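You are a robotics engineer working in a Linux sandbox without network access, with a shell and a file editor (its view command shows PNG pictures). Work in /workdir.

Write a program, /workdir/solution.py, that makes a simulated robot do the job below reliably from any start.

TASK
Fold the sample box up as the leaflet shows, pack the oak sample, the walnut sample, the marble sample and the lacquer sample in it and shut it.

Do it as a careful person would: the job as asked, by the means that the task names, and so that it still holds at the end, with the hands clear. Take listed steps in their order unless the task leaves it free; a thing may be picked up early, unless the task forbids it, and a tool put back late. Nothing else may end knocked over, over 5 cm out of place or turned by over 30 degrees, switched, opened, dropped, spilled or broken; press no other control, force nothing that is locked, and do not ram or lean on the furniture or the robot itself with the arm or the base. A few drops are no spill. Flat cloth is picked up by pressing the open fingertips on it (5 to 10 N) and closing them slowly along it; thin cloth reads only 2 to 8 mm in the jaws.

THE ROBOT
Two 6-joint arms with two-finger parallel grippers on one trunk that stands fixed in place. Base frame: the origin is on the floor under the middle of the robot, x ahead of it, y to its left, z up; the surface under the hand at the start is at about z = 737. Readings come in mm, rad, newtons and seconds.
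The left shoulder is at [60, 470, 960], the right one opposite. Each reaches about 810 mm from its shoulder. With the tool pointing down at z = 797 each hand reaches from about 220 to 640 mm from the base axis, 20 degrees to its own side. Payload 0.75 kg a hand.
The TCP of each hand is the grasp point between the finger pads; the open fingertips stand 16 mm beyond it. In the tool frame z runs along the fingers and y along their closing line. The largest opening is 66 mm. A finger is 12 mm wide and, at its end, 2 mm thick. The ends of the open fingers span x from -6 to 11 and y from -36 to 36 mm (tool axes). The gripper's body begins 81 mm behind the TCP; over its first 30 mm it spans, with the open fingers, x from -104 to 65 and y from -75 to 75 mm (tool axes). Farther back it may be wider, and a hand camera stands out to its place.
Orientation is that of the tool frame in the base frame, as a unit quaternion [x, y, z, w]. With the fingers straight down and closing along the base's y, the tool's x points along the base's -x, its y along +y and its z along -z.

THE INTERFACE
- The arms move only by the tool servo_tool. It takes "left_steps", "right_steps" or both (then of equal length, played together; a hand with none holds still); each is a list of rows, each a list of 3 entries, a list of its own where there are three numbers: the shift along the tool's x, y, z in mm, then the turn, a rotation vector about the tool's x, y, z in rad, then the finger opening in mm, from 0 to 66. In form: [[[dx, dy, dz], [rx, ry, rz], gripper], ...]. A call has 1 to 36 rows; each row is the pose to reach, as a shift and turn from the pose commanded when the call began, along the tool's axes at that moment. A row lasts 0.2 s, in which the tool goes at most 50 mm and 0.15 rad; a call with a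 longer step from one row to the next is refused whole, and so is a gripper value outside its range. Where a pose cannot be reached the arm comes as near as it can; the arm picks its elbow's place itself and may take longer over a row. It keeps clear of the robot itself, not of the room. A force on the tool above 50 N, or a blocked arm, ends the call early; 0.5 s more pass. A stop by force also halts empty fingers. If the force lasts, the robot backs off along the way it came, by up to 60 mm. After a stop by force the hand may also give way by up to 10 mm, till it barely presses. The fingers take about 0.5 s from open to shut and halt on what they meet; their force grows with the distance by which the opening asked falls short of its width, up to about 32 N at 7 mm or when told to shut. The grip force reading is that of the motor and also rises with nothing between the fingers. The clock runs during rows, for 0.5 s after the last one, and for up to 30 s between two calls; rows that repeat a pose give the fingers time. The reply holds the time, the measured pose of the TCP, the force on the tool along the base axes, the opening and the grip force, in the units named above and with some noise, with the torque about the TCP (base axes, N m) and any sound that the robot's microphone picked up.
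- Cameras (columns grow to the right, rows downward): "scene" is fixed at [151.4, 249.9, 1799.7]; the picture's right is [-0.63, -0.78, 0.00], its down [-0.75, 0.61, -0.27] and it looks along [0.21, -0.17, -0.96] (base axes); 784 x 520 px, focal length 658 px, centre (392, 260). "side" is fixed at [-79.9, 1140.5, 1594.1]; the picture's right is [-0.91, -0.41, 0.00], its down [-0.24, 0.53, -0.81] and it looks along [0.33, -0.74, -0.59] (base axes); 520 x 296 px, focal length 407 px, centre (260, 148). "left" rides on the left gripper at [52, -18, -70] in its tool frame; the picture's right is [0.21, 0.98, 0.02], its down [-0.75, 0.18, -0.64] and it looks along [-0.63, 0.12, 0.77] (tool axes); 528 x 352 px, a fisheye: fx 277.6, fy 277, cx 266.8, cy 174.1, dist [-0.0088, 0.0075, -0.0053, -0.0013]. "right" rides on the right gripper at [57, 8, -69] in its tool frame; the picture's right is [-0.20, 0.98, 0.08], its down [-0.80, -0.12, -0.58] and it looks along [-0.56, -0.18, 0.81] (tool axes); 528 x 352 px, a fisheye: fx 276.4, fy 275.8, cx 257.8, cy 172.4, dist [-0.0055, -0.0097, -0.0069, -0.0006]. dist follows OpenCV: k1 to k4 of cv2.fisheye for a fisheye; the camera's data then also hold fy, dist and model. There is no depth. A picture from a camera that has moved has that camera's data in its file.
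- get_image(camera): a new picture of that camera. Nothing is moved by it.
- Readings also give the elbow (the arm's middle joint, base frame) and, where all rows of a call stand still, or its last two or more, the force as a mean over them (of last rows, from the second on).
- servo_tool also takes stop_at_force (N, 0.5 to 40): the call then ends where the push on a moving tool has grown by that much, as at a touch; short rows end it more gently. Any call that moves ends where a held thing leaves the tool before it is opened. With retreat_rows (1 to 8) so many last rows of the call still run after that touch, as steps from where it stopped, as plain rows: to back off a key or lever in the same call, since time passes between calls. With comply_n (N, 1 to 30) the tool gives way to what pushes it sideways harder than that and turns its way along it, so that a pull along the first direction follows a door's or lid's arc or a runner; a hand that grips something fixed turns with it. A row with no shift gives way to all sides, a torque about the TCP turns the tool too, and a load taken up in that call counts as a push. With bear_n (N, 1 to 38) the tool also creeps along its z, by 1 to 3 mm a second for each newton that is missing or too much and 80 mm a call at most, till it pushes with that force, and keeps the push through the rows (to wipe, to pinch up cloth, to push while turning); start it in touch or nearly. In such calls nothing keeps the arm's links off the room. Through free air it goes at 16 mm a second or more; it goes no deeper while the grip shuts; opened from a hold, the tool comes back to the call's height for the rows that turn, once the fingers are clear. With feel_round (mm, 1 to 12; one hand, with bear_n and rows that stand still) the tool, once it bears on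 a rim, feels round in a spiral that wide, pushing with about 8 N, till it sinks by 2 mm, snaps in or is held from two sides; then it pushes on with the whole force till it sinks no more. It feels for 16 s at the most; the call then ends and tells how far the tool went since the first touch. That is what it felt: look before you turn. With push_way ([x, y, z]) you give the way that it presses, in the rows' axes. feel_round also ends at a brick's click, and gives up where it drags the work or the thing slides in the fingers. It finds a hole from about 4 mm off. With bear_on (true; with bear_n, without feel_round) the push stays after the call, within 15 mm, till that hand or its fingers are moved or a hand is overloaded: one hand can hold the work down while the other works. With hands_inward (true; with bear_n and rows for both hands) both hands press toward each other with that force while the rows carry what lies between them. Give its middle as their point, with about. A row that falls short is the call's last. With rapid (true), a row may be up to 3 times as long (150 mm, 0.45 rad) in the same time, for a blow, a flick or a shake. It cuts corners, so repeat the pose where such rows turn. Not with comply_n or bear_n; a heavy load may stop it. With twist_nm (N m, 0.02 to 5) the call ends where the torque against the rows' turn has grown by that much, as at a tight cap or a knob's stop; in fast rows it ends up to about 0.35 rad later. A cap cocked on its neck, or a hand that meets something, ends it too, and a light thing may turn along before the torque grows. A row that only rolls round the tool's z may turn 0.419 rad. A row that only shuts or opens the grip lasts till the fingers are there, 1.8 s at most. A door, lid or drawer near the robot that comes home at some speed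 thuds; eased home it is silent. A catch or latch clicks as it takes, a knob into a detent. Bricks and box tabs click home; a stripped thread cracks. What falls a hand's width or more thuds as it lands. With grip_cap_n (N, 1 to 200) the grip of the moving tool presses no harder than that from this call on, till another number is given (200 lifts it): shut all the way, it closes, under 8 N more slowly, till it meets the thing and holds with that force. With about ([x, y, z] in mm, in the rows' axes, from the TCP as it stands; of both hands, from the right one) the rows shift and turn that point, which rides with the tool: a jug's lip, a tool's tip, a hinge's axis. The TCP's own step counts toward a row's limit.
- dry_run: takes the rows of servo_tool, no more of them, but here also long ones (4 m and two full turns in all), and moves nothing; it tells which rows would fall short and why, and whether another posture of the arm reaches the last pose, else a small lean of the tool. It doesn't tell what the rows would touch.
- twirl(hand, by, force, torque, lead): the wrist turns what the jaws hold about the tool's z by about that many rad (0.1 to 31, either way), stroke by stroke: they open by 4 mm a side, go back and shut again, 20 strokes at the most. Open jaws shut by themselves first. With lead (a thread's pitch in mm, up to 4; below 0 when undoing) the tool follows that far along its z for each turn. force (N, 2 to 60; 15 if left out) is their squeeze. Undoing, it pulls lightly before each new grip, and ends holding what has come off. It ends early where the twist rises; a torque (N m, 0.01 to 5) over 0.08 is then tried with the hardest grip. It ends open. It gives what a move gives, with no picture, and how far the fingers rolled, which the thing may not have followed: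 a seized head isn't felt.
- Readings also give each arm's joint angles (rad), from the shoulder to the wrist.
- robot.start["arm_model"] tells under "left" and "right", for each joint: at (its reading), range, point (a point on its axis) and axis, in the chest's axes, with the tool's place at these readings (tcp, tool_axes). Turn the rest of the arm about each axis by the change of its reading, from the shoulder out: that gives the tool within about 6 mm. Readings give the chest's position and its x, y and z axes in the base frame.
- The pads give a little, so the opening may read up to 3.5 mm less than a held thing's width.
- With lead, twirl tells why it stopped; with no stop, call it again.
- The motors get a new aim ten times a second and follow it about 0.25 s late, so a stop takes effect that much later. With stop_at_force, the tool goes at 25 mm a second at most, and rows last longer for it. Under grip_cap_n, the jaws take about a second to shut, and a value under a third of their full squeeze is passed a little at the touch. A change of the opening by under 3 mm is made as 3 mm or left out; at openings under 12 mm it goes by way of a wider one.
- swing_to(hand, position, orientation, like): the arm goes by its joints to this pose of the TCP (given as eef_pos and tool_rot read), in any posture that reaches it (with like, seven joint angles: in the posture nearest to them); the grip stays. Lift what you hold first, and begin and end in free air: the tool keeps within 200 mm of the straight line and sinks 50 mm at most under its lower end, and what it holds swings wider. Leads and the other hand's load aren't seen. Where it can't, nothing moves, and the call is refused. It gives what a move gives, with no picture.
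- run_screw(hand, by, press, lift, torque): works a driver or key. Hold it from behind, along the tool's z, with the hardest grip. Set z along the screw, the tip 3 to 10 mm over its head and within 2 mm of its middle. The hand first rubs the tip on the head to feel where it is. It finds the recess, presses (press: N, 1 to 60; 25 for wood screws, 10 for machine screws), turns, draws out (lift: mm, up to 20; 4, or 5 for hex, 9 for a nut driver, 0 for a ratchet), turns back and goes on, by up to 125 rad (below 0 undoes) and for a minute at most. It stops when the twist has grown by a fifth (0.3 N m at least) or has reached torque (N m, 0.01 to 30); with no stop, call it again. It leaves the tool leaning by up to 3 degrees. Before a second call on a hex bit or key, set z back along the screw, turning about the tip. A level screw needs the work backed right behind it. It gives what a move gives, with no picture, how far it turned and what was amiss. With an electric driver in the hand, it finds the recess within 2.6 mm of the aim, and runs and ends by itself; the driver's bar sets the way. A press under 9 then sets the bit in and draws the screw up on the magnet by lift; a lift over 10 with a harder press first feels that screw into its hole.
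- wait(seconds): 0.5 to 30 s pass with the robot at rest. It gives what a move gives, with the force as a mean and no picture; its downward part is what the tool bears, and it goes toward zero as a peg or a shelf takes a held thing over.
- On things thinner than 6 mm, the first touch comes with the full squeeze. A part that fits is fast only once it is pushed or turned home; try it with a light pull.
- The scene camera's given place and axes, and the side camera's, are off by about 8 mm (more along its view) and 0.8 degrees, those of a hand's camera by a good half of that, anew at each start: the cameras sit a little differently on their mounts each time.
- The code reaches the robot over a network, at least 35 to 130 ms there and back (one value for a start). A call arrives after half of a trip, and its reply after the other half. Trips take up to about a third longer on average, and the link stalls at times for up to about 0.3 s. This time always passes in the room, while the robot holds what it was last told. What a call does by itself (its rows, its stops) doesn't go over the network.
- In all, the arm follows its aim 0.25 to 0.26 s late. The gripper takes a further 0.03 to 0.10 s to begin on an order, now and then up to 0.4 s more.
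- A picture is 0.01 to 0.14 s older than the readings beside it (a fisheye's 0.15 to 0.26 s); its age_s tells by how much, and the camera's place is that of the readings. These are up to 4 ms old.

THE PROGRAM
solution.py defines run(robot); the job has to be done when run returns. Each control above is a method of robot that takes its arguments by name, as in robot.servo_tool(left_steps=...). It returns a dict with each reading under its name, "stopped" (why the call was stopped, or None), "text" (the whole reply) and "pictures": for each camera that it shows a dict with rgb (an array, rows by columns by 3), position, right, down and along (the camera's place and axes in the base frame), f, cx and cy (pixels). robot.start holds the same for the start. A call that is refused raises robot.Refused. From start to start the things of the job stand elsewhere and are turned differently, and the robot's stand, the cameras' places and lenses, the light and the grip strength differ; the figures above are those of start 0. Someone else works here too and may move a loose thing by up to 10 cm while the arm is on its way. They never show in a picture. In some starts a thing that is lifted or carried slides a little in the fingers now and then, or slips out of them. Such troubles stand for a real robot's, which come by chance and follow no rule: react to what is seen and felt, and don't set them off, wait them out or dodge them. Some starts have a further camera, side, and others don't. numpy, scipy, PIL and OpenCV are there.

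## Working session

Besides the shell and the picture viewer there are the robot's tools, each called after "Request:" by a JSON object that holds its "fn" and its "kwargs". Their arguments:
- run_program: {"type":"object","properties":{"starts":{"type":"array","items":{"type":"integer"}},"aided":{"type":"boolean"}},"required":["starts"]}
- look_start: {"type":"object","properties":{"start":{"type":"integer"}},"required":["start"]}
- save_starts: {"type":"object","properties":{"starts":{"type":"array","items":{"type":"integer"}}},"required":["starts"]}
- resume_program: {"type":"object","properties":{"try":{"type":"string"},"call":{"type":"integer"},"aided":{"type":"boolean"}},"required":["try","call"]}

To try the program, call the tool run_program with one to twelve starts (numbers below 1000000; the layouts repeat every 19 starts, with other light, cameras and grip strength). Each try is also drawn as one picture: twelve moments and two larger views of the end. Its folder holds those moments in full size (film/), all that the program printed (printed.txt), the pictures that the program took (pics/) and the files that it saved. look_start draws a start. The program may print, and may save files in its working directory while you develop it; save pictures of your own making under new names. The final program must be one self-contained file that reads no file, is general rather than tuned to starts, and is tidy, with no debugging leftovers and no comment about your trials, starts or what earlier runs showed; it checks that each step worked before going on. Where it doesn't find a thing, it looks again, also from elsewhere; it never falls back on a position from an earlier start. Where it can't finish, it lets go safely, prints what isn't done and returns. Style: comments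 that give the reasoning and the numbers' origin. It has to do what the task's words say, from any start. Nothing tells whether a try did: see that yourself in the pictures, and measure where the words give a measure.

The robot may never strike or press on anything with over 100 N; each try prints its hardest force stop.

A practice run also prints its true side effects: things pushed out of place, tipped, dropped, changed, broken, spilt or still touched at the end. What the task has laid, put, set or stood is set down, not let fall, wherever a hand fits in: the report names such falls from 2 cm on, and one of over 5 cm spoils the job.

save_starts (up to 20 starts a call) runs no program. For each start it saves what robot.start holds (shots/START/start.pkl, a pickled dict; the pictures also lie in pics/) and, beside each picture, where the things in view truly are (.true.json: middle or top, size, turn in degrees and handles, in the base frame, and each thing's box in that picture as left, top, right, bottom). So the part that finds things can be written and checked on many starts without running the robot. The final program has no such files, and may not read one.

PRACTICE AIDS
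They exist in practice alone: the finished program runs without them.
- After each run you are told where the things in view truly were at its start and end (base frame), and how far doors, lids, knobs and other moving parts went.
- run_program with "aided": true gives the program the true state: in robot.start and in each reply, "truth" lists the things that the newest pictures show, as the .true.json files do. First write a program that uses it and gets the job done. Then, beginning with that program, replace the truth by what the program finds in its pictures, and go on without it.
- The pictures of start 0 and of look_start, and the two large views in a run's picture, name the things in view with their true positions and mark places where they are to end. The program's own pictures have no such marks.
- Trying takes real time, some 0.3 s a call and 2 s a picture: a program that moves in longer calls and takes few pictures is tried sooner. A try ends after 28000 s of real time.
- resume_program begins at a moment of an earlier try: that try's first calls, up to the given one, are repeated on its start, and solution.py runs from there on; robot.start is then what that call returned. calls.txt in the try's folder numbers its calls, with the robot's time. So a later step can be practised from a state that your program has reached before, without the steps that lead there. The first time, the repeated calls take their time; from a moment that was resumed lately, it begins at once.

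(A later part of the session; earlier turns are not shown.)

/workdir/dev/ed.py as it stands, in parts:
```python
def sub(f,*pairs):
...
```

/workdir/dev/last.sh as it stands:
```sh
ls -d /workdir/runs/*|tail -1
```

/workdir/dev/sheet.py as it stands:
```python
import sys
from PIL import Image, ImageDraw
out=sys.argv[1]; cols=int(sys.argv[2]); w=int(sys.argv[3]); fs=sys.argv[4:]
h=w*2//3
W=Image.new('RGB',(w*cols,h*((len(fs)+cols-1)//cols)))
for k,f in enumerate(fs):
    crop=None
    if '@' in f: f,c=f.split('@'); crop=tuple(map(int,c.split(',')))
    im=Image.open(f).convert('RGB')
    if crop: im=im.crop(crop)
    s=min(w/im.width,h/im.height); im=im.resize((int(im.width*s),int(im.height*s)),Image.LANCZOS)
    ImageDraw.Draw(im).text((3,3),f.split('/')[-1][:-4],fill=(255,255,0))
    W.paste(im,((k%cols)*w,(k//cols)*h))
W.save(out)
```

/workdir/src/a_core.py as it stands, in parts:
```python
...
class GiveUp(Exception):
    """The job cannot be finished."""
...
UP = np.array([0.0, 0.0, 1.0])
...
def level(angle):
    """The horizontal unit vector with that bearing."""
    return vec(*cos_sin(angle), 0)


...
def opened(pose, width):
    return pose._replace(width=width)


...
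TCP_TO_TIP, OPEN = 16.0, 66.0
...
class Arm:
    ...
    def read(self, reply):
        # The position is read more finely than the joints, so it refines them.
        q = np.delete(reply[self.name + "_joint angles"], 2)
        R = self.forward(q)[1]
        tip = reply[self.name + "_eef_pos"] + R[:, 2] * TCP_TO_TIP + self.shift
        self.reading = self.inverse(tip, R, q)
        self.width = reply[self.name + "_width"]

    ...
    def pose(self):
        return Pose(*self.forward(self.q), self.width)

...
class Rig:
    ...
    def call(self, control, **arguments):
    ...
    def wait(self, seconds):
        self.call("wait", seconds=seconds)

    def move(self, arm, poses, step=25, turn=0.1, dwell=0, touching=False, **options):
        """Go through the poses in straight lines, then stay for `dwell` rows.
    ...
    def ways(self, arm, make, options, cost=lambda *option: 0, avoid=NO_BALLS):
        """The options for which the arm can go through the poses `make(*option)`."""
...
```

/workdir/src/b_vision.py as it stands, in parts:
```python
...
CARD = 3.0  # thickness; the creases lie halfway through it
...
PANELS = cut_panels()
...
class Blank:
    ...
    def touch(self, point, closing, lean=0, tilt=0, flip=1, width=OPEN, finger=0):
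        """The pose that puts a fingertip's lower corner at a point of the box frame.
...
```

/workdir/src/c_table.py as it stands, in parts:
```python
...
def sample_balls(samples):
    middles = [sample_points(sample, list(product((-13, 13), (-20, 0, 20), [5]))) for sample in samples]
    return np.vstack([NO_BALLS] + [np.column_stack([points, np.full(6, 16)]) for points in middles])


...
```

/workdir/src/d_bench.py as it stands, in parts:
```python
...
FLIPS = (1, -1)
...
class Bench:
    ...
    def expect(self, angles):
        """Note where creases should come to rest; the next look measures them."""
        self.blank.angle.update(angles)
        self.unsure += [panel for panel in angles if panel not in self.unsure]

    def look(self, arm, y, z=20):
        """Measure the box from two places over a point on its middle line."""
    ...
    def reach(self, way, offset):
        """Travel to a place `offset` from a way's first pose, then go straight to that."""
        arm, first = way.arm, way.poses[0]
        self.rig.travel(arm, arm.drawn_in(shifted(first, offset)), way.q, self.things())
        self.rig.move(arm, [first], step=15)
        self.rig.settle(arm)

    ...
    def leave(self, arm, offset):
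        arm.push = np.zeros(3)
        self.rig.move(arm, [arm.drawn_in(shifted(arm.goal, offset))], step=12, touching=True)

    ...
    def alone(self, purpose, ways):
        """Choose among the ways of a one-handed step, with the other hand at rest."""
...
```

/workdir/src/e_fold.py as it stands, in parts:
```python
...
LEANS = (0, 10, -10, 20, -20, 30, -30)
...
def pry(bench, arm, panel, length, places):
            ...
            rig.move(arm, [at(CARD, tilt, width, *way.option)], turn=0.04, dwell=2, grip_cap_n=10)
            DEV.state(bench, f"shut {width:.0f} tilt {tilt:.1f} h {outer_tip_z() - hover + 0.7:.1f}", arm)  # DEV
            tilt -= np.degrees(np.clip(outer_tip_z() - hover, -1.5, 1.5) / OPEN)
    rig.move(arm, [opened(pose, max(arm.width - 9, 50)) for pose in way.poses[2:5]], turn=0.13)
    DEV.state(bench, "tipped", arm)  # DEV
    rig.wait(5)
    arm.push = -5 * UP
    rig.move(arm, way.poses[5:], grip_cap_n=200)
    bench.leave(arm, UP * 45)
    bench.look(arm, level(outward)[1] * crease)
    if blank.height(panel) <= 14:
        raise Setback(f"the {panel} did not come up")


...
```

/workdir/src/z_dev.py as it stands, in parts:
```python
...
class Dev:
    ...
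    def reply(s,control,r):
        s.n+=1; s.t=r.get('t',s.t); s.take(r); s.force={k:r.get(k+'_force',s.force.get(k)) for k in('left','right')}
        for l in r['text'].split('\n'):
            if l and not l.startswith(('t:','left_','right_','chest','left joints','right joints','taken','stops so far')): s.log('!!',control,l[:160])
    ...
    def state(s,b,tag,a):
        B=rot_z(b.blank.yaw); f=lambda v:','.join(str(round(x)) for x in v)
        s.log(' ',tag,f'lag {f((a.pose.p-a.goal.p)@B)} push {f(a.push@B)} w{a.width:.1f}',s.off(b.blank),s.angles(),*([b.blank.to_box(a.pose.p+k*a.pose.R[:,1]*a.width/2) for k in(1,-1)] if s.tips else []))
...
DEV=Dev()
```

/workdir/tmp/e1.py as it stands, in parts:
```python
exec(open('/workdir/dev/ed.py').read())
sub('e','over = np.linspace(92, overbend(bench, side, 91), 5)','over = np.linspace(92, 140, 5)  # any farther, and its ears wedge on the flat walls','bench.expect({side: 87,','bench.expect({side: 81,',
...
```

```bash
cd /workdir && ls runs/081_start1/ runs/081_start1/pics | head -80; cat runs/081_start1/printed.txt | tail -30 | cut -c1-300
```

```text
runs/081_start1/:
calls.txt
film
film.png
joints.txt
log.txt
look_0106.pkz
look_0125.pkz
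look_0158.pkz
look_0164.pkz
look_0182.pkz
look_0187.pkz
look_0201.pkz
look_0206.pkz
look_0222.pkz
pics
printed.txt
sightings.pkz
solution.py
state_0.pkz
state_1.pkz
state_2.pkz

runs/081_start1/pics:
000_left.json
000_left.png
000_right.json
000_right.png
000_scene.json
000_scene.png
000_side.json
000_side.png
006_scene.json
006_scene.png
008_left.json
008_left.png
011_right.json
011_right.png
015_left.json
015_left.png
018_left.json
018_left.png
020_left.json
020_left.png
023_left.json
023_left.png
026_left.json
026_left.png
028_left.json
028_left.png
032_right.json
032_right.png
035_right.json
035_right.png
037_right.json
037_right.png
040_right.json
040_right.png
043_right.json
043_right.png
045_right.json
045_right.png
049_scene.json
049_scene.png
051_right.json
051_right.png
057_right.json
057_right.png
073_right.json
073_right.png
077_right.json
077_right.png
090_right.json
090_right.png
095_right.json
095_right.png
127_left.json
127_left.png
129_left.json
129_left.png
Could not fold the left side: the left side did not come up.
```

```bash
cd /workdir && cat dev/mk.py dev/l.sh dev/ov_fn.py dev/tip.py dev/sum.py dev/ed.py; cat runs/081_start1/calls.txt | sed -n 140,153p | cut -c1-250
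```

```text
"""mk.py [final] [extra.py|code|state_N.pkz] : build solution.py from src/*.py"""
import sys,glob,re,base64,pickle,zlib
final='final' in sys.argv
src=''.join(open(f).read() for f in sorted(glob.glob('/workdir/src/[a-y]_*.py')))
if final: src=''.join(l for l in src.splitlines(True) if not l.rstrip().endswith('# DEV'))
else:
    src+=open('/workdir/src/z_dev.py').read()
    for a in sys.argv[1:]:
        if a.endswith('.pkz'): d=open(a,'rb').read(); src+=f'\nDEV.STATE={base64.b64encode(d)!r}\n'; print('resume at call',pickle.loads(zlib.decompress(d))[2])
        else: src+='\n'+(open(a).read() if a.endswith('.py') else a)+'\n'
open('/workdir/solution.py','w').write(src); compile(src,'solution.py','exec'); print(len(src.splitlines()),'lines')
#!/bin/bash
# l.sh from_step pattern [run]
R=${3:-$(/workdir/dev/last.sh)}
sed -n "/===== $1 /,\$p" $R/log.txt | grep -E "$2" | sed -E 's/ push [^ ]+//; s/servo_tool stopped in row.*left the tool.*/slip/; s/  +/ /g' | cut -c1-160
"""ov_fn.py func old new [old new..] -> tmp/x.py override"""
import sys,glob,re
s=''.join(open(f).read() for f in sorted(glob.glob('/workdir/src/[a-y]_*.py')))
i=s.index('\ndef '+sys.argv[1]+'('); j=i+1+re.search(r'\n\n\n',s[i+1:]).start(); f=s[i:j]
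for a,b in zip(sys.argv[2::2],sys.argv[3::2]):
    assert f.count(a)==1,(f.count(a),a); f=f.replace(a,b)
open('/workdir/tmp/x.py','w').write(f+'\n'+open('/workdir/dev/restep.txt').read())
import subprocess
exec(open('/workdir/dev/load.py').read())
R=sys.argv[3] if sys.argv[3:] else subprocess.getoutput('dev/last.sh'); a0,a1=map(int,sys.argv[1:3])
d=np.loadtxt(R+'/joints.txt')
L=[f for f in sorted(glob.glob(R+'/look_*.pkz'))]; f=([x for x in L if int(x[-8:-4])<=a0] or L[:1])[-1]
b,_,true,_=load_look(f); k=true or b.blank
np.set_printoptions(precision=1)
for r in d[(d[:,0]>=a0)&(d[:,0]<=a1)]:
    a=b.rig.left if r[1]>0 else b.rig.right
    g,q,c=(k.to_box(a.forward(x)[0]) for x in(r[4:10],r[10:16],r[16:22]-r[37:43]))
    print(int(r[0]),a.name[0],'goal',g,'is',q-g,'cmd',c-g,'push',r[34:37])
"""sum.py first_run_number [last] : compact summaries"""
import sys,glob,re
a=int(sys.argv[1]); z=int(sys.argv[2]) if sys.argv[2:] else 9999
for d in sorted(glob.glob('/workdir/runs/*')):
    if not a<=int(d.split('/')[-1][:3])<=z: continue
    try: L=open(d+'/log.txt').read().splitlines()
    except OSError: print(d,'no log'); continue
    out=[]; step=0; low=1; pushes=0; e=0
    for l in L:
        w=l.split()
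        if '=====' in l: step=w[2]
        elif 'SETBACK' in l: out.append(f"\n  [{step}]{w[0]} "+re.sub(r'stopped in row.*limit|\(the read.*','',l.split('SETBACK ')[1])[:70])
        elif w[1]=='look':
            if float(w[2])<0.65: out.append(f'[{step}]{w[0]} share {w[2]}')
            m=re.search(r'err (-?\d+),(-?\d+)',l)
            if m and int(step)>1: e=max(e,abs(int(m[1])),abs(int(m[2])))
        elif w[1]=='pushed': pushes+=1
        elif w[1]=='tight': out.append(f'[{step}]tight{max(map(int,re.findall(r"-?[0-9]+",l.split("[")[1])))}')
        elif w[1] in('over','pinch','rock','bent','flush'): out+= [(w[1][0] if w[1]!='over' else '')+x.replace('=','') for x in re.findall(r'\b(?:[LR][SW]|[LR][BF]E|FL)=1\d\d' if w[1] in('over','bent') else r'\bL=\d+' if w[1]=='flush' else r'WT=\d+',l)]
    print('##',d.split('/')[-1],'last step',step,'pushes',pushes,'maxerr',e,' '.join(out))
def sub(f,*pairs):
    import glob
    p=glob.glob(f'/workdir/src/{f}_*.py')[0] if len(f)==1 else f; s=open(p).read()
    for a,b in zip(pairs[::2],pairs[1::2]):
        if isinstance(a,tuple):
            i=s.index(a[0]); j=s.index(a[1],i+1) if a[1] else len(s); s=s[:i]+b+s[j:]
        else:
            assert s.count(a)==1,(s.count(a),a); s=s.replace(a,b)
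    open(p,'w').write(s)
140 259.4 s get_image
141 265.4 s servo_tool
142 271.8 s servo_tool
143 273.4 s servo_tool
144 274.1 s servo_tool
145 275.5 s servo_tool
146 277.1 s servo_tool
147 278.3 s servo_tool
148 279.4 s servo_tool
149 280.6 s servo_tool
150 281.8 s servo_tool
151 284.0 s servo_tool
152 289.5 s wait
153 292.2 s servo_tool
```

```bash
cd /workdir && cat > tmp/p1.py <<'EOF'
def pry(bench, arm, panel, length, places):
    blank, rig = bench.blank, bench.rig
    _, outward, crease, _ = PANELS[panel]
    def at(z, tilt, width, along, lean, flip):
        point = level(outward) * (crease + length + 5 - OPEN) + level(outward + 90) * along
        return blank.touch(point + UP * z, outward, lean, tilt, flip, width, -1)
    def make(*option):
        return [at(*pose, *option) for pose in ((18, -7, OPEN), (8, -7, OPEN), (2, 12, 60), (2, 27, 59), (2, 42, 57), (2, 30, 62), (8, 5, OPEN))]
    def outer_tip_z():
        return arm.pose.p[2] + way.option[2] * arm.pose.R[2, 1] * arm.width / 2
    way = bench.alone(f"lift the {panel}", rig.ways(arm, make, product(places, LEANS, FLIPS), lambda along, lean, flip: 0.05 * abs(along) + 0.6 * abs(lean), sample_balls(bench.samples.values())))
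    bench.reach(way, UP * 60)
    DEV.tips=True
    def st(tag): DEV.state(bench, f"{tag} h{outer_tip_z()-z0:.1f} F{np.round(DEV.force[arm.name]).astype(int)} A={DEV.truth[panel]['now']}", arm)
    arm.push = -18 * UP
    rig.move(arm, way.poses[1:2], dwell=1)
    z0=outer_tip_z(); st('feel')
    for tilt in (-4,-3,-2,-1):
        rig.move(arm, [at(CARD, tilt, 66, *way.option)], turn=0.04, dwell=1, grip_cap_n=10); st(f't{tilt}')
    rig.move(arm, [opened(at(CARD, -1, 60, *way.option),55)], dwell=4); st('shut')
    rig.call('get_image',camera='left')
    for tilt in (1,3,5,7,9,12,16,20,26):
        rig.move(arm, [opened(at(CARD, tilt, 60, *way.option),55)], turn=0.04); st(f't{tilt}')
        if tilt in (5,12,20): rig.call('get_image',camera='left')
    raise GiveUp('x')
EOF
python3 dev/mk.py runs/081_start1/state_2.pkz tmp/p1.py "DEV.patience=1;DEV.last=2"
```

```text
resume at call 141
2320 lines
```

Request:
{"fn": "resume_program", "kwargs": {"try": "081_start1", "call": 141, "aided": true}}

```text
start 1: the program ran to its end; ended at 295 s after 25 calls; force stops 0; side effects: none; picture: runs/082_start1/film.png
truly, at the start (base frame, mm): sample box middle [373.0, 129.0, 738.0], turned -12.0 degrees; oak sample middle [449.0, -283.0, 745.0], turned 145.0 degrees; sample box inside top [373.0, 130.0, 740.0], turned -12.0 degrees; walnut sample middle [561.0, -149.0, 745.0], turned -105.0 degrees; marble sample middle [254.0, -151.0, 745.0], turned -112.0 degrees; lacquer sample middle [224.0, -258.0, 745.0], turned 69.0 degrees; sample box left front ear middle [237.0, 42.0, 738.0], turned to -0.0 degrees (shut 90.0, open 0.0); sample box front wall middle [350.0, 20.0, 738.0], turned to -0.0 degrees (shut 90.0, open 0.0); sample box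 left side middle [260.0, 152.0, 738.0], turned to 0.0 degrees (shut 90.0, open 0.0); sample box wall top middle [345.0, -7.0, 738.0], turned to -0.0 degrees (shut 90.0, open 0.0); sample box inner wall middle [339.0, -33.0, 738.0], turned to 0.0 degrees (shut 90.0, open 0.0); sample box right front ear middle [463.0, -5.0, 738.0], turned to -0.0 degrees (shut 90.0, open 0.0); sample box left back ear middle [282.0, 260.0, 738.0], turned to 0.0 degrees (shut 90.0, open 0.0); sample box back wall middle [395.0, 237.0, 738.0], turned to -0.0 degrees (shut 90.0, open 0.0); sample box right side middle [486.0, 105.0, 738.0], turned to 0.0 degrees (shut 90.0, open 0.0); sample box right back ear middle [508.0, 213.0, 738.0], turned to 0.0 degrees (shut 90.0, open 0.0)
truly, at the end (base frame, mm): sample box middle [412.0, 71.0, 738.0], turned -2.0 degrees; oak sample middle [488.0, -304.0, 745.0], turned 111.0 degrees; sample box inside top [412.0, 73.0, 740.0], turned -2.0 degrees; walnut sample middle [560.0, -233.0, 745.0], turned -65.0 degrees; marble sample middle [289.0, -342.0, 745.0], turned -61.0 degrees; lacquer sample middle [224.0, -258.0, 745.0], turned 69.0 degrees; sample box left lid wing middle [313.0, 293.0, 738.0], turned to 0.0 degrees (shut 90.0, open 0.0); sample box lid flap middle [421.0, 388.0, 738.0], turned to 0.0 degrees (shut 90.0, open 0.0); sample box lid middle [418.0, 287.0, 738.0], turned to 0.0 degrees (shut 90.0, open 0.0); sample box left back ear middle [300.0, 184.0, 738.0], turned to 0.0 degrees (shut 90.0, open 0.0); sample box back wall middle [415.0, 182.0, 738.0], turned to -0.0 degrees (shut 90.0, open 0.0); sample box right lid wing middle [524.0, 287.0, 738.0], turned to 0.0 degrees (shut 90.0, open 0.0); sample box left side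 middle [296.0, 74.0, 738.0], turned to 0.3 degrees (shut 90.0, open 0.0); sample box right back ear middle [530.0, 178.0, 738.0], turned to 0.0 degrees (shut 90.0, open 0.0); sample box inner wall middle [407.0, -94.0, 738.0], turned to 0.0 degrees (shut 90.0, open 0.0); sample box wall top middle [408.0, -67.0, 738.0], turned to 0.0 degrees (shut 90.0, open 0.0)
truly, parts that move: sample box left front ear turns from 90 (shut) to 0 (open) degrees: -0 at the start, -0 to -0 on the way, 0 at the end; sample box front wall turns from 90 (shut) to 0 (open) degrees: -0 at the start, -0 to -0 on the way, 0 at the end; sample box left side turns from 90 (shut) to 0 (open) degrees: 0 at the start, 0 to 7.2 on the way, 0.3 at the end; sample box wall top turns from 90 (shut) to 0 (open) degrees: -0 at the start, -0 to -0 on the way, 0 at the end; sample box inner wall turns from 90 (shut) to 0 (open) degrees: 0 at the start, 0 to 0 on the way, 0 at the end; sample box right front ear turns from 90 (shut) to 0 (open) degrees: -0 at the start, -0 to -0 on the way, 0 at the end; sample box left back ear turns from 90 (shut) to 0 (open) degrees: 0 at the start, 0 to 0.2 on the way, 0 at the end; sample box back wall turns from 90 (shut) to 0 (open) degrees: -0 at the start, -0 to -0 on the way, -0 at the end
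Could not fold the left side: x.
```

```bash
cd /workdir && dev/l.sh 2 "."
```

```text
#141 ===== 2 fold the left side t=0
#141 plan lift the left side left (0, 0, -1) 22 22
#145 feel h0.0 F[-5 9 26] A=-0.0 lag -1,1,3 w66.0 err -1,3,-3,1 [-79.7 1. 10.8] [-145.3 1. 3. ]
#146 t-4 h-0.1 F[-7 13 26] A=-0.0 lag -1,1,4 w66.0 err -1,3,-3,1 [-79.6 0.6 7.3] [-145.4 0.6 2.9]
#147 t-3 h-0.1 F[-7 11 23] A=-0.0 lag -1,1,3 w66.0 err -1,3,-3,1 [-79.5 0.5 6. ] [-145.5 0.7 2.9]
#148 t-2 h-0.0 F[-9 11 22] A=0.0 lag 0,1,2 w65.5 err -1,3,-3,1 [-79.2 0.9 5.2] [-144.7 1. 3. ]
#149 t-1 h1.2 F[-8 9 19] A=0.0 lag -1,1,2 w65.5 err -1,3,-3,1 [-79.3 0.8 5.4] [-144.8 0.8 4.2]
#150 shut h1.4 F[-5 6 22] A=0.1 lag 0,1,2 w58.8 err -1,3,-3,1 [-79.3 0.7 5.4] [-138.1 0.9 4.4]
#152 t1 h3.6 F[-6 9 21] A=2.4 lag 0,1,3 w58.5 err -1,3,-3,1 LS=2 [-79.6 0.6 5.7] [-138.1 0.7 6.6]
#153 t3 h5.6 F[-6 7 26] A=5.0 lag 0,1,3 w58.5 err -1,3,-3,1 LS=5 [-79.5 0.5 5.5] [-138. 0.6 8.6]
#154 t5 h7.7 F[-8 10 21] A=7.2 lag 0,1,3 w58.5 err -1,3,-3,1 LS=7 [-79.2 0.6 5.7] [-137.5 0.7 10.7]
#156 t7 h8.5 F[-6 8 20] A=0.3 lag 2,1,2 w54.1 err -1,3,-3,1 LS=0 [-79.6 0.5 5.5] [-133.4 0.6 11.5]
#157 t9 h10.7 F[-7 11 21] A=0.3 lag 2,1,2 w53.8 err -1,3,-3,1 [-79.8 0.5 5.7] [-133. 0.6 13.7]
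#158 t12 h13.7 F[-6 9 20] A=0.3 lag 2,0,2 w53.8 err -1,3,-3,1 [-79.7 0.4 5.9] [-132.4 0.5 16.7]
#160 t16 h17.1 F[-8 10 20] A=0.3 lag 2,0,2 w53.6 err -1,3,-3,1 [-79.5 0.3 6. ] [-131.2 0.5 20.1]
#161 t20 h21.1 F[-8 9 21] A=0.3 lag 2,0,2 w53.3 err -1,3,-3,1 [-79.5 0.3 6.2] [-129.7 0.4 24.1]
#163 t26 h26.2 F[-7 9 20] A=0.3 lag 2,0,2 w53.0 err -1,4,-3,1 [-79.5 0.1 6.3] [-127.3 0.1 29.2]
```

```bash
cd /workdir && python3 - <<'EOF'
exec(open('/workdir/dev/ed.py').read())
sub('z',"s.force={k:r.get(k+'_force',s.force.get(k)) for k in('left','right')}","s.force={k:r.get(k+'_force',s.force.get(k)) for k in('left','right','left_grip','right_grip')}")
s=open('tmp/p1.py').read()
i=s.index("    arm.push = -18 * UP")
s=s[:i].replace("A={DEV","G{DEV.force[arm.name+'_grip']} A={DEV")+'''    arm.push = -18 * UP
    rig.move(arm, way.poses[1:2], dwell=1)
    z0=outer_tip_z(); st('feel')
    for push,cap,w in ((18,10,50),(26,18,50),(26,200,50)):
        arm.push = -push * UP
        rig.move(arm, [at(CARD, -1.3, 66, *way.option)], turn=0.04, dwell=1, grip_cap_n=cap)
        rig.move(arm, [opened(at(CARD, -1.3, 60, *way.option),w)], dwell=4); st(f'shut {push} {cap}')
        for tilt in (4,7,10):
            rig.move(arm, [opened(at(CARD, tilt, 60, *way.option),w)], turn=0.04); st(f't{tilt}')
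        rig.move(arm, [at(CARD, 10, 66, *way.option)], turn=0.04, dwell=1)
    raise GiveUp('x')
'''
open('tmp/p2.py','w').write(s)
EOF
python3 dev/mk.py runs/081_start1/state_2.pkz tmp/p2.py "DEV.patience=1;DEV.last=2"; python3 dev/sheet.py tmp/s.png 2 700 runs/082_start1/pics/*_left.png; ls runs/082_start1/pics
```

```text
resume at call 141
2320 lines
183_left.json
183_left.png
187_left.json
187_left.png
191_left.json
191_left.png
194_left.json
194_left.png
```

Request:
{"fn": "resume_program", "kwargs": {"try": "081_start1", "call": 141, "aided": true}}

```text
start 1: the program ran to its end; ended at 306 s after 25 calls; force stops 0; side effects: none; picture: runs/083_start1/film.png
truly, at the start (base frame, mm): sample box middle [373.0, 129.0, 738.0], turned -12.0 degrees; oak sample middle [449.0, -283.0, 745.0], turned 145.0 degrees; sample box inside top [373.0, 130.0, 740.0], turned -12.0 degrees; walnut sample middle [561.0, -149.0, 745.0], turned -105.0 degrees; marble sample middle [254.0, -151.0, 745.0], turned -112.0 degrees; lacquer sample middle [224.0, -258.0, 745.0], turned 69.0 degrees; sample box left front ear middle [237.0, 42.0, 738.0], turned to -0.0 degrees (shut 90.0, open 0.0); sample box front wall middle [350.0, 20.0, 738.0], turned to -0.0 degrees (shut 90.0, open 0.0); sample box left side middle [260.0, 152.0, 738.0], turned to 0.0 degrees (shut 90.0, open 0.0); sample box wall top middle [345.0, -7.0, 738.0], turned to -0.0 degrees (shut 90.0, open 0.0); sample box inner wall middle [339.0, -33.0, 738.0], turned to 0.0 degrees (shut 90.0, open 0.0); sample box right front ear middle [463.0, -5.0, 738.0], turned to -0.0 degrees (shut 90.0, open 0.0); sample box left back ear middle [282.0, 260.0, 738.0], turned to 0.0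 degrees (shut 90.0, open 0.0); sample box back wall middle [395.0, 237.0, 738.0], turned to -0.0 degrees (shut 90.0, open 0.0); sample box right side middle [486.0, 105.0, 738.0], turned to 0.0 degrees (shut 90.0, open 0.0); sample box right back ear middle [508.0, 213.0, 738.0], turned to 0.0 degrees (shut 90.0, open 0.0)
truly, at the end (base frame, mm): sample box middle [409.0, 71.0, 738.0], turned -2.0 degrees; oak sample middle [488.0, -304.0, 745.0], turned 111.0 degrees; sample box inside top [409.0, 73.0, 740.0], turned -2.0 degrees; walnut sample middle [560.0, -233.0, 745.0], turned -65.0 degrees; marble sample middle [289.0, -342.0, 745.0], turned -61.0 degrees; lacquer sample middle [224.0, -258.0, 745.0], turned 69.0 degrees; sample box left lid wing middle [311.0, 295.0, 738.0], turned to 0.0 degrees (shut 90.0, open 0.0); sample box lid flap middle [420.0, 389.0, 738.0], turned to 0.0 degrees (shut 90.0, open 0.0); sample box lid middle [417.0, 288.0, 738.0], turned to -0.0 degrees (shut 90.0, open 0.0); sample box left back ear middle [297.0, 186.0, 738.0], turned to 0.1 degrees (shut 90.0, open 0.0); sample box back wall middle [413.0, 182.0, 738.0], turned to 0.0 degrees (shut 90.0, open 0.0); sample box right lid wing middle [522.0, 287.0, 738.0], turned to 0.0 degrees (shut 90.0, open 0.0); sample box left side middle [293.0, 76.0, 738.0], turned to 0.0 degrees (shut 90.0, open 0.0); sample box right back ear middle [528.0, 177.0, 738.0], turned to 0.0 degrees (shut 90.0, open 0.0); sample box inner wall middle [403.0, -93.0, 738.0], turned to 0.0 degrees (shut 90.0, open 0.0); sample box wall top middle [404.0, -67.0, 738.0], turned to 0.0 degrees (shut 90.0, open 0.0)
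truly, parts that move: sample box left front ear turns from 90 (shut) to 0 (open) degrees: -0 at the start, -0 to -0 on the way, 0 at the end; sample box front wall turns from 90 (shut) to 0 (open) degrees: -0 at the start, -0 to 0.1 on the way, 0.1 at the end; sample box left side turns from 90 (shut) to 0 (open) degrees: 0 at the start, 0 to 14.4 on the way, 0 at the end; sample box wall top turns from 90 (shut) to 0 (open) degrees: -0 at the start, -0 to -0 on the way, 0 at the end; sample box inner wall turns from 90 (shut) to 0 (open) degrees: 0 at the start, 0 to 0 on the way, 0 at the end; sample box right front ear turns from 90 (shut) to 0 (open) degrees: -0 at the start, -0 to -0 on the way, -0 at the end; sample box left back ear turns from 90 (shut) to 0 (open) degrees: 0 at the start, 0 to 0.1 on the way, 0.1 at the end; sample box back wall turns from 90 (shut) to 0 (open) degrees: -0 at the start, -0 to -0 on the way, 0 at the end
Could not fold the left side: x.
```

```bash
cd /workdir && dev/l.sh 2 "."
```

```text
#141 ===== 2 fold the left side t=0
#141 plan lift the left side left (0, 0, -1) 22 22
#145 feel h0.0 F[-4 7 23] G0.1 A=-0.0 lag 0,0,3 w65.8 err -1,3,-3,1 [-78.6 -0.1 11. ] [-143.9 0. 3.1]
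#147 shut 18 10 h1.1 F[-6 8 20] G8.1 A=0.4 lag 0,0,3 w60.1 err -1,3,-3,1 [-78.2 -0.1 5.5] [-138.3 -0.2 4.2]
#148 t4 h6.6 F[-4 6 22] G8.5 A=6.9 lag 0,0,3 w59.8 err -1,3,-3,1 LS=7 [-78.1 -0.4 5.6] [-137.8 -0.5 9.7]
#149 t7 h9.7 F[-8 10 21] G8.1 A=10.6 lag 0,0,3 w59.5 err -1,3,-3,1 LS=11 [-78.3 -0.5 5.8] [-137.3 -0.5 12.8]
#150 t10 h12.9 F[-6 6 21] G8.5 A=14.4 lag 1,-1,3 w59.3 err -1,3,-3,1 LS=14 [-78.1 -0.5 5.9] [-136.5 -0.6 16. ]
#153 shut 26 18 h1.1 F[-8 10 26] G16.5 A=0.4 lag -1,0,3 w59.0 err -1,3,-3,1 LS=0 [-79.6 -0.2 5.5] [-138.6 0.1 4.3]
#154 t4 h6.2 F[-9 9 26] G15.2 A=6.8 lag -1,0,2 w58.8 err -1,3,-3,1 LS=7 [-79.8 -0.1 5.4] [-138.5 0.2 9.3]
#155 t7 h9.4 F[-9 10 26] G15.2 A=10.4 lag -1,0,2 w58.5 err -1,3,-3,1 LS=10 [-80.1 -0.2 5.6] [-138.2 0.1 12.5]
#156 t10 h12.3 F[-9 11 26] G15.5 A=14.0 lag -1,0,2 w58.2 err -1,3,-3,1 LS=14 [-80. -0.4 5.7] [-137.4 -0.1 15.5]
#159 shut 26 200 h1.2 F[-10 10 27] G11.2 A=0.5 lag -3,0,3 w54.3 err -1,3,-3,1 LS=0 [-84.5 -0.1 5.4] [-138.8 -0.1 4.4]
#160 t4 h6.3 F[-11 11 27] G10.6 A=6.6 lag -3,0,2 w54.1 err -1,3,-3,1 LS=7 [-84.5 0. 5.5] [-138.5 0.1 9.4]
#161 t7 h9.2 F[-10 12 27] G10.3 A=9.8 lag -3,0,2 w53.8 err -1,3,-3,1 LS=10 [-84.8 -0.2 5.8] [-138.2 -0.2 12.3]
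#162 t10 h12.0 F[-12 12 27] G9.8 A=13.3 lag -3,0,2 w53.8 err -1,3,-3,1 LS=13 [-84.3 -0.3 5.8] [-137.3 -0.2 15.1]
```

```bash
cd /workdir && python3 - <<'EOF'
exec(open('/workdir/dev/ed.py').read())
sub('e',("    def at(z, tilt, width, along, lean, flip):\n        point = level(outward) * (crease + length + 5","    bench.leave(arm, UP * 45)\n    bench.look(arm, level(outward)[1] * crease)"),
'''    def at(z, tilt, width, along, lean, flip):
        point = level(outward) * (crease + length + spare - OPEN) + level(outward + 90) * along
        return blank.touch(point + UP * z, outward, lean, tilt, flip, width, -1)

    def make(*option):
        return [at(*pose, *option) for pose in ((18, -7, OPEN), (2, 15, 58), (2, 42, 56))]

    def feel(z, tilt, finger):
        rig.move(arm, [at(z, tilt, OPEN, *way.option)], turn=0.05, dwell=1)
        return arm.pose.p[2] + finger * way.option[2] * arm.pose.R[2, 1] * OPEN / 2

    spare = 7  # between the edge and the outer fingertip
    way = bench.alone(f"lift the {panel}", rig.ways(
        arm, make, product(places, LEANS, FLIPS),
        lambda along, lean, flip: 0.05 * abs(along) + 0.6 * abs(lean), sample_balls(bench.samples.values())))
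    bench.reach(way, UP * 60)
    bench.expect({panel: 25})
    for _ in range(3):  # feel for the table with the outer tip and for the card with the inner
        arm.push = -24 * UP
        drop = -feel(8, -7, 1) + feel(CARD, 1, -1)
        DEV.state(bench, f"drop {drop:.1f}", arm)  # DEV
        if drop > 0.9:
            break
        bench.leave(arm, UP * 10)  # both stood on the card
        spare += 3
        rig.move(arm, [at(18, -7, OPEN, *way.option)])
    # The outer tip goes 1 mm above the table, or as low if it is beyond the table's edge.
    tilt = -np.degrees(((drop if drop < 4.5 else 2.6) - 1) / OPEN)
    # It takes 8 N of squeeze to hold the edge by friction; from 20 N on, the inner tip slides.
    rig.move(arm, [at(CARD, tilt, OPEN, *way.option)], turn=0.03, dwell=1, grip_cap_n=15)
    rig.move(arm, [opened(at(CARD, tilt, 59, *way.option), 42)], dwell=5)
    DEV.state(bench, f"shut tilt {tilt:.1f} is {np.degrees(way.option[2] * arm.pose.R[2, 1]):.1f} G{DEV.force[arm.name + '_grip']}", arm)  # DEV
    for tilt, turn in ((2, 0.012), (16, 0.05), (42, 0.07)):
        rig.move(arm, [opened(at(2, tilt, min(arm.width, 62) - tilt / 14, *way.option), 42)], turn=turn)
        DEV.state(bench, f"tipped {tilt} G{DEV.force[arm.name + '_grip']}", arm)  # DEV
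    rig.wait(5)
    arm.push = -5 * UP
    rig.move(arm, [at(2, 30, 62, *way.option), at(8, 5, OPEN, *way.option)], grip_cap_n=200)
''')
EOF
grep -n "^def pry" -A62 src/e_fold.py | tail -22; cat dev/restep.txt; python3 dev/mk.py runs/081_start1/state_2.pkz "DEV.patience=2;DEV.last=3"
```

```text
63-    rig.move(arm, [opened(at(CARD, tilt, 59, *way.option), 42)], dwell=5)
64-    DEV.state(bench, f"shut tilt {tilt:.1f} is {np.degrees(way.option[2] * arm.pose.R[2, 1]):.1f} G{DEV.force[arm.name + '_grip']}", arm)  # DEV
65-    for tilt, turn in ((2, 0.012), (16, 0.05), (42, 0.07)):
66-        rig.move(arm, [opened(at(2, tilt, min(arm.width, 62) - tilt / 14, *way.option), 42)], turn=turn)
67-        DEV.state(bench, f"tipped {tilt} G{DEV.force[arm.name + '_grip']}", arm)  # DEV
68-    rig.wait(5)
69-    arm.push = -5 * UP
70-    rig.move(arm, [at(2, 30, 62, *way.option), at(8, 5, OPEN, *way.option)], grip_cap_n=200)
71-    bench.leave(arm, UP * 45)
72-    bench.look(arm, level(outward)[1] * crease)
73-    if blank.height(panel) <= 14:
74-        raise Setback(f"the {panel} did not come up")
75-
76-
77-def fold_side(bench, side):
78-    """Leaflet, step 2: a finger pushes a side wall up and over."""
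79-    blank, rig, arm = bench.blank, bench.rig, bench.rig.left
80-    _, outward, crease, _ = PANELS[side]
81-    pry(bench, arm, side, 48, (0, 30, -30, 60, -60))
82-    start = max(blank.angle[side] - 20, 7)
83-    over = np.linspace(92, 138, 5)  # from about 130 on, its ears wedge on the flat walls
84-
STEPS[:]=[(s[0],s[1],globals()[s[2].__name__],*s[3:]) for s in STEPS]
resume at call 141
2299 lines
```

```bash
cd /workdir && awk -F'[# ]' '$2>=361 && $2<=385' runs/081_start2/log.txt | cut -c1-220; python3 dev/tip.py 362 368 runs/081_start2; echo; awk -F'[# ]' '$2>=60 && $2<=100' runs/081_start0/log.txt | cut -c1-200; echo;  awk -F'[# ]' '$2>=234 && $2<=275' runs/081_start3/log.txt | cut -c1-200
```

```text
#361 survey 2670 3489 err 0,-149,2,-180
#361 ===== 7 fold the right front ear t=806
#361 goal [392.  -35.  733.3] 0
#361 plan push the blank left (0, -1) 18 18
#367 !! servo_tool stopped in row 4 (left hand): the force on the tool passed its limit at 51 N (the readings are from after the stop); the commanded pose is now the measured one
#367 SETBACK the left arm was stopped: stopped in row 4 (left hand): the force on the tool passed its limit at 51 N (the readings are from after the stop); the commanded pose is now the measured one
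#376   look 1.00 [392. -34.] 1 err -3,1,2,0 RBE=-1(est 102)
#376 held fold the right front ear (0, -1) 45 ((110, 2), 0, 15, 1, 66.0) 19 29 False
362 l goal [-62.9 326.4  74.7] is [-1.2  0.1 -1. ] cmd [-5.5  2.1 -7.3] push [0. 0. 0.]
363 l goal [-62.9 326.4  14.7] is [-0.1  0.3  0.1] cmd [-5.   4.1 -6.4] push [0. 0. 0.]
364 l goal [-62.9 326.4   4.7] is [-3.6  2.8 -0.9] cmd [ -9.7   7.6 -11.1] push [ -0.  -0. -12.]
365 l goal [-62.9 326.4   3.8] is [-3.6  2.8 -0. ] cmd [-5.1  4.  -6.3] push [0. 0. 0.]
366 l goal [-54.9 326.    5.3] is [-11.2   3.   -2.2] cmd [-0.7  0.6 -4.4] push [0. 0. 0.]
368 l goal [-65.6 327.    4.2] is [ 0.6 -0.3  0.7] cmd [ 2.3 -1.9  5.3] push [0. 0. 0.]

#60   sample oak [ 313.5 -142.5] moved 3 0.89 err [ 5.5 -1.5] 1
#63   gripped lag 0,0,-1 push 0,0,0 w50.0 err 4,-1,4,0 
#68   put lag -1,0,0 push 0,0,0 w50.0 err 4,-1,4,0 
#70   sample oak [ 600. -300.] moved 0 0.82 err [ 5. -1.] 0
#72   sample walnut [513. -54.] moved 0 0.96 err [ 5. -1.] 1
#72 plan carry the walnut sample right (12, 12, 1, 0) 25 25
#76   sample walnut [511.5 -51. ] moved 3 0.94 err [3.5 2. ] 1
#80   gripped lag 3,4,4 push 0,0,0 w0.0 err 4,-1,4,0 
#80 SETBACK the walnut sample was not gripped
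#87   look 0.99 [494. 228.] 12 err 5,-1,4,0 
#87 goal [406.   70.  740.8] 0
#90   sample walnut [529.5 -28.5] moved 29 0.96 err [ 3.5 -0.5] 2
#91 plan carry the walnut sample left (36, 12, 1, 0) 7 7
#95   sample walnut [535.5 -28.5] moved 6 0.85 err [ 9.5 -0.5] 2
#98   gripped lag 2,-1,1 push 0,0,0 w51.5 err 5,-1,4,0 

#234   tipped lag -2,3,2 push 0,0,-18 w54.3 err 16,6,3,-1 RS=20
#241   look 0.98 [389.  65.] 1 err -4,4,3,1 RS=16
#241 held fold the right side (25, 20, -8, 1) 30 ((-40, 2), 0, 40, 1, 66.0) 35 30 False
#252   look 0.82 [392.  64.] 0 err -1,2,3,0 
#258   over lag 1,1,1 push -3,0,-4 w60.8 err -2,2,3,0 RS=134
#265   look 0.97 [390.  66.] 1 err -4,4,3,1 RS=80 RBE=-1(est 182)
#265 ===== 4 fold the right back ear t=576
#265 SETBACK the right back ear stands at 182 degrees
#272   look 0.86 [392.  65.] 1 err -2,3,3,1 RBE=-1(est 182)
#272 SETBACK the right back ear stands at 182 degrees
```

```bash
cd /workdir && cat dev/ov.py dev/trk.py dev/load.py; ls runs/081_start2 | grep look | tr '\n' ' '
```

```text
exec(open('/workdir/dev/load.py').read())
ims=[]
for a in sys.argv[1:]:
    r,s,n=a.split('.'); b,views,true,fresh=load_look(f'/workdir/runs/{r}_start{s}/look_{int(n):04d}.pkz'); k=b.blank; un=list(b.unsure)
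    if k.angle['back wall']>5: un+=['back wall','lid','flap']
    print(a,track(views,k,un,b.table),k.place,k.yaw,{abbr(n):round(x) for n,x in k.angle.items() if x})
    ims+=[overlay(v,k,e._replace(uv=e.uv[abs(m)<1.2])) for v,e,m in zip(views,DEV.fit['found'],np.split(DEV.fit['miss'],np.cumsum([len(e.uv) for e in DEV.fit['found']])))]
sheet(ims,2)
exec(open('/workdir/dev/load.py').read())
import multiprocessing as mp
cv2.setNumThreads(1)
def one(a):
    f,mode=a
    b,views,true,fresh=load_look(f); k=b.blank; rng=np.random.default_rng(len(f)+int(f[-8:-4])); un=list(b.unsure)
    if k.angle['back wall']>5: un+=['back wall','lid','flap']
    if true.angle['wall top']>70: un=[n for n in un if n[:5] not in('front','wall ','inner')]; k.angle.update({'wall top':79,'inner wall':100})
    if k.angle['wall top']==0: k.angle['wall top']=k.angle['inner wall']/4; k.angle['inner wall']*=.75
    if mode:
        k.place[:2]+=rng.normal(0,6,2); k.yaw+=rng.normal(0,1.5)
        for n in un: k.angle[n]=rng.uniform(0,90) if n not in('lid','flap','wall top') else k.angle[n]+rng.normal(0,10)
    t=time.time(); share=track(views,k,un,b.table); t=time.time()-t
    d=k.to_box(true.place); bad={n:k.angle[n]-true.angle[n] for n in PANELS if n in fresh}
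    if 'wall top' in bad and 'inner wall' in bad: bad['inner wall']+=bad.pop('wall top')
    worst=max(map(abs,bad.values()),default=0)
    return (worst>4 or norm(d)>2.5 or share<0.7,f"{f[14:17]}.{f.split('start')[1].split('/')[0]}.{f[-8:-4]} m{mode} {share:.2f} {t:.0f}s err {d[0]:.0f},{d[1]:.0f},{k.yaw-true.yaw:.0f} un {','.join(map(abbr,dict.fromkeys(un)))} "+' '.join(f"{abbr(n)}={true.angle[n]:.0f}({k.angle[n]:.0f})" for n,e in bad.items() if abs(e)>3))
if __name__=='__main__':
    fs=[f for r in sys.argv[2:] for f in sorted(glob.glob(f'/workdir/runs/{r}*/look_*'))]
    with mp.Pool() as p: R=p.map(one,[(f,int(m)) for f in fs for m in sys.argv[1]],1)
    for bad,s in R:
        if bad: print(s)
    print(sum(b for b,_ in R),'bad of',len(R))
import glob,json,pickle,sys,time
for _f in sorted(glob.glob('/workdir/src/*.py')): exec(compile(open(_f).read(),_f,'exec'))
from PIL import Image
np.set_printoptions(precision=2,suppress=True,linewidth=220)
DEV.f=sys.stdout
class Fake:
    Refused=KeyError
    def __init__(s,n):
        s.start=pickle.load(open(f'/workdir/shots/{n}/start.pkl','rb')); s.T={}
        for f in glob.glob(f'/workdir/shots/{n}/pics/*.true.json'):
            for t in json.load(open(f))['things']: s.T[t['name']]=t
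def sheet(ims,cols,out='/workdir/tmp/s.png'):
    ims=list(ims); ims+=[ims[0]*0]*(-len(ims)%cols)
    Image.fromarray(np.vstack([np.hstack(ims[i:i+cols]) for i in range(0,len(ims),cols)])).save(out)
def replay(d):
    rec,T=pickle.load(open(d+'/rec.pkl','rb'))
    class R: start=rec[0]
    rig=Rig(R); V0=[View(p,rig,getattr(rig,k,None)) for k,p in rec[0]['pictures'].items()]; M={v.arm.name:v.on_tool for v in V0 if v.arm}; V=[]
    def home(a): a.reading=a.posture(Pose(vec(290,330*a.side,960),hand_axes(90),66))
    for r in rec[1:]:
        (k,p),=r['pictures'].items(); [home(a) for a in rig.arms]; a=getattr(rig,k,None)
        if a:
            Rt=from_rotvec(to_rotvec(vec(p['right'],p['down'],p['along']).T))@M[k][1].T; a.reading=a.posture(Pose(p['position']-Rt@M[k][0],Rt,66))
        V.append(View(p,rig,a))
    for v in V0: v.learn_colours(WORK_AREA.at_height(737))
    b=Blank([0,0,737],0); search_blank(V0,b)
    for v in V0+V: v.learn_colours(WORK_AREA.at_height(737),b.to_base(np.mgrid[-80:80:10,-170:300:10,3:4].T[0]))
    return rig,V0,V,T,b
def overlay(v,b,e=None):
    im=v.rgb.copy(); im[v.hidden>0]=im[v.hidden>0]//2+[60,0,0]
    for u in v.project(b.rim()[0]): cv2.circle(im,tuple(np.round(np.clip(u,-999,999)).astype(int).tolist()),0,(255,0,255),-1)
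    for u in (e or find_edges(v,b,4)).uv: cv2.circle(im,tuple(np.round(u).astype(int).tolist()),1,(0,255,0),-1)
    return im
def load_look(f):
    st,vs,T,fresh=pickle.loads(zlib.decompress(open(f,'rb').read())); C={}; b=thaw(st,C); views=thaw(vs,C)
    rim,outward,_=b.blank.rim()
    for v in views: v.develop(); v.learn_colours(b.table.bare(b.blank),(rim-10*outward)[None])
    t=T.get('sample box')
    true=t and Blank([*t['centre'][:2],b.blank.place[2]],t['yaw'],{n:T[n]['now'] for n in PANELS if 'now' in T.get(n,{})})
    return b,views,true,fresh
look_0111.pkz look_0132.pkz look_0146.pkz look_0179.pkz look_0184.pkz look_0200.pkz look_0211.pkz look_0226.pkz look_0242.pkz look_0247.pkz look_0265.pkz look_0273.pkz look_0289.pkz look_0306.pkz look_0327.pkz look_0346.pkz look_0375.pkz look_0386.pkz look_0399.pkz look_0411.pkz look_0424.pkz look_0441.pkz 
```

```bash
cd /workdir && python3 dev/ov.py 081.2.289 081.0.272 081.1.158
```

```text
081.2.289 0.8292682926829268 [416.73  68.77 733.37] 3.3580436187501506 {'RS': 82, 'LS': 79, 'RFE': -2, 'RBE': 102, 'LBE': 0}Traceback (most recent call last):
  File "/workdir/dev/ov.py", line 4, in <module>
    r,s,n=a.split('.'); b,views,true,fresh=load_look(f'/workdir/runs/{r}_start{s}/look_{int(n):04d}.pkz'); k=b.blank; un=list(b.unsure)
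                                           ~~~~~~~~~^^^^^^^^^^^^^^^^^^^^^^^^^^^^^^^^^^^^^^^^^^^^^^^^^^^^^
  File "<string>", line 35, in load_look
FileNotFoundError: [Errno 2] No such file or directory: '/workdir/runs/081_start0/look_0272.pkz'
```

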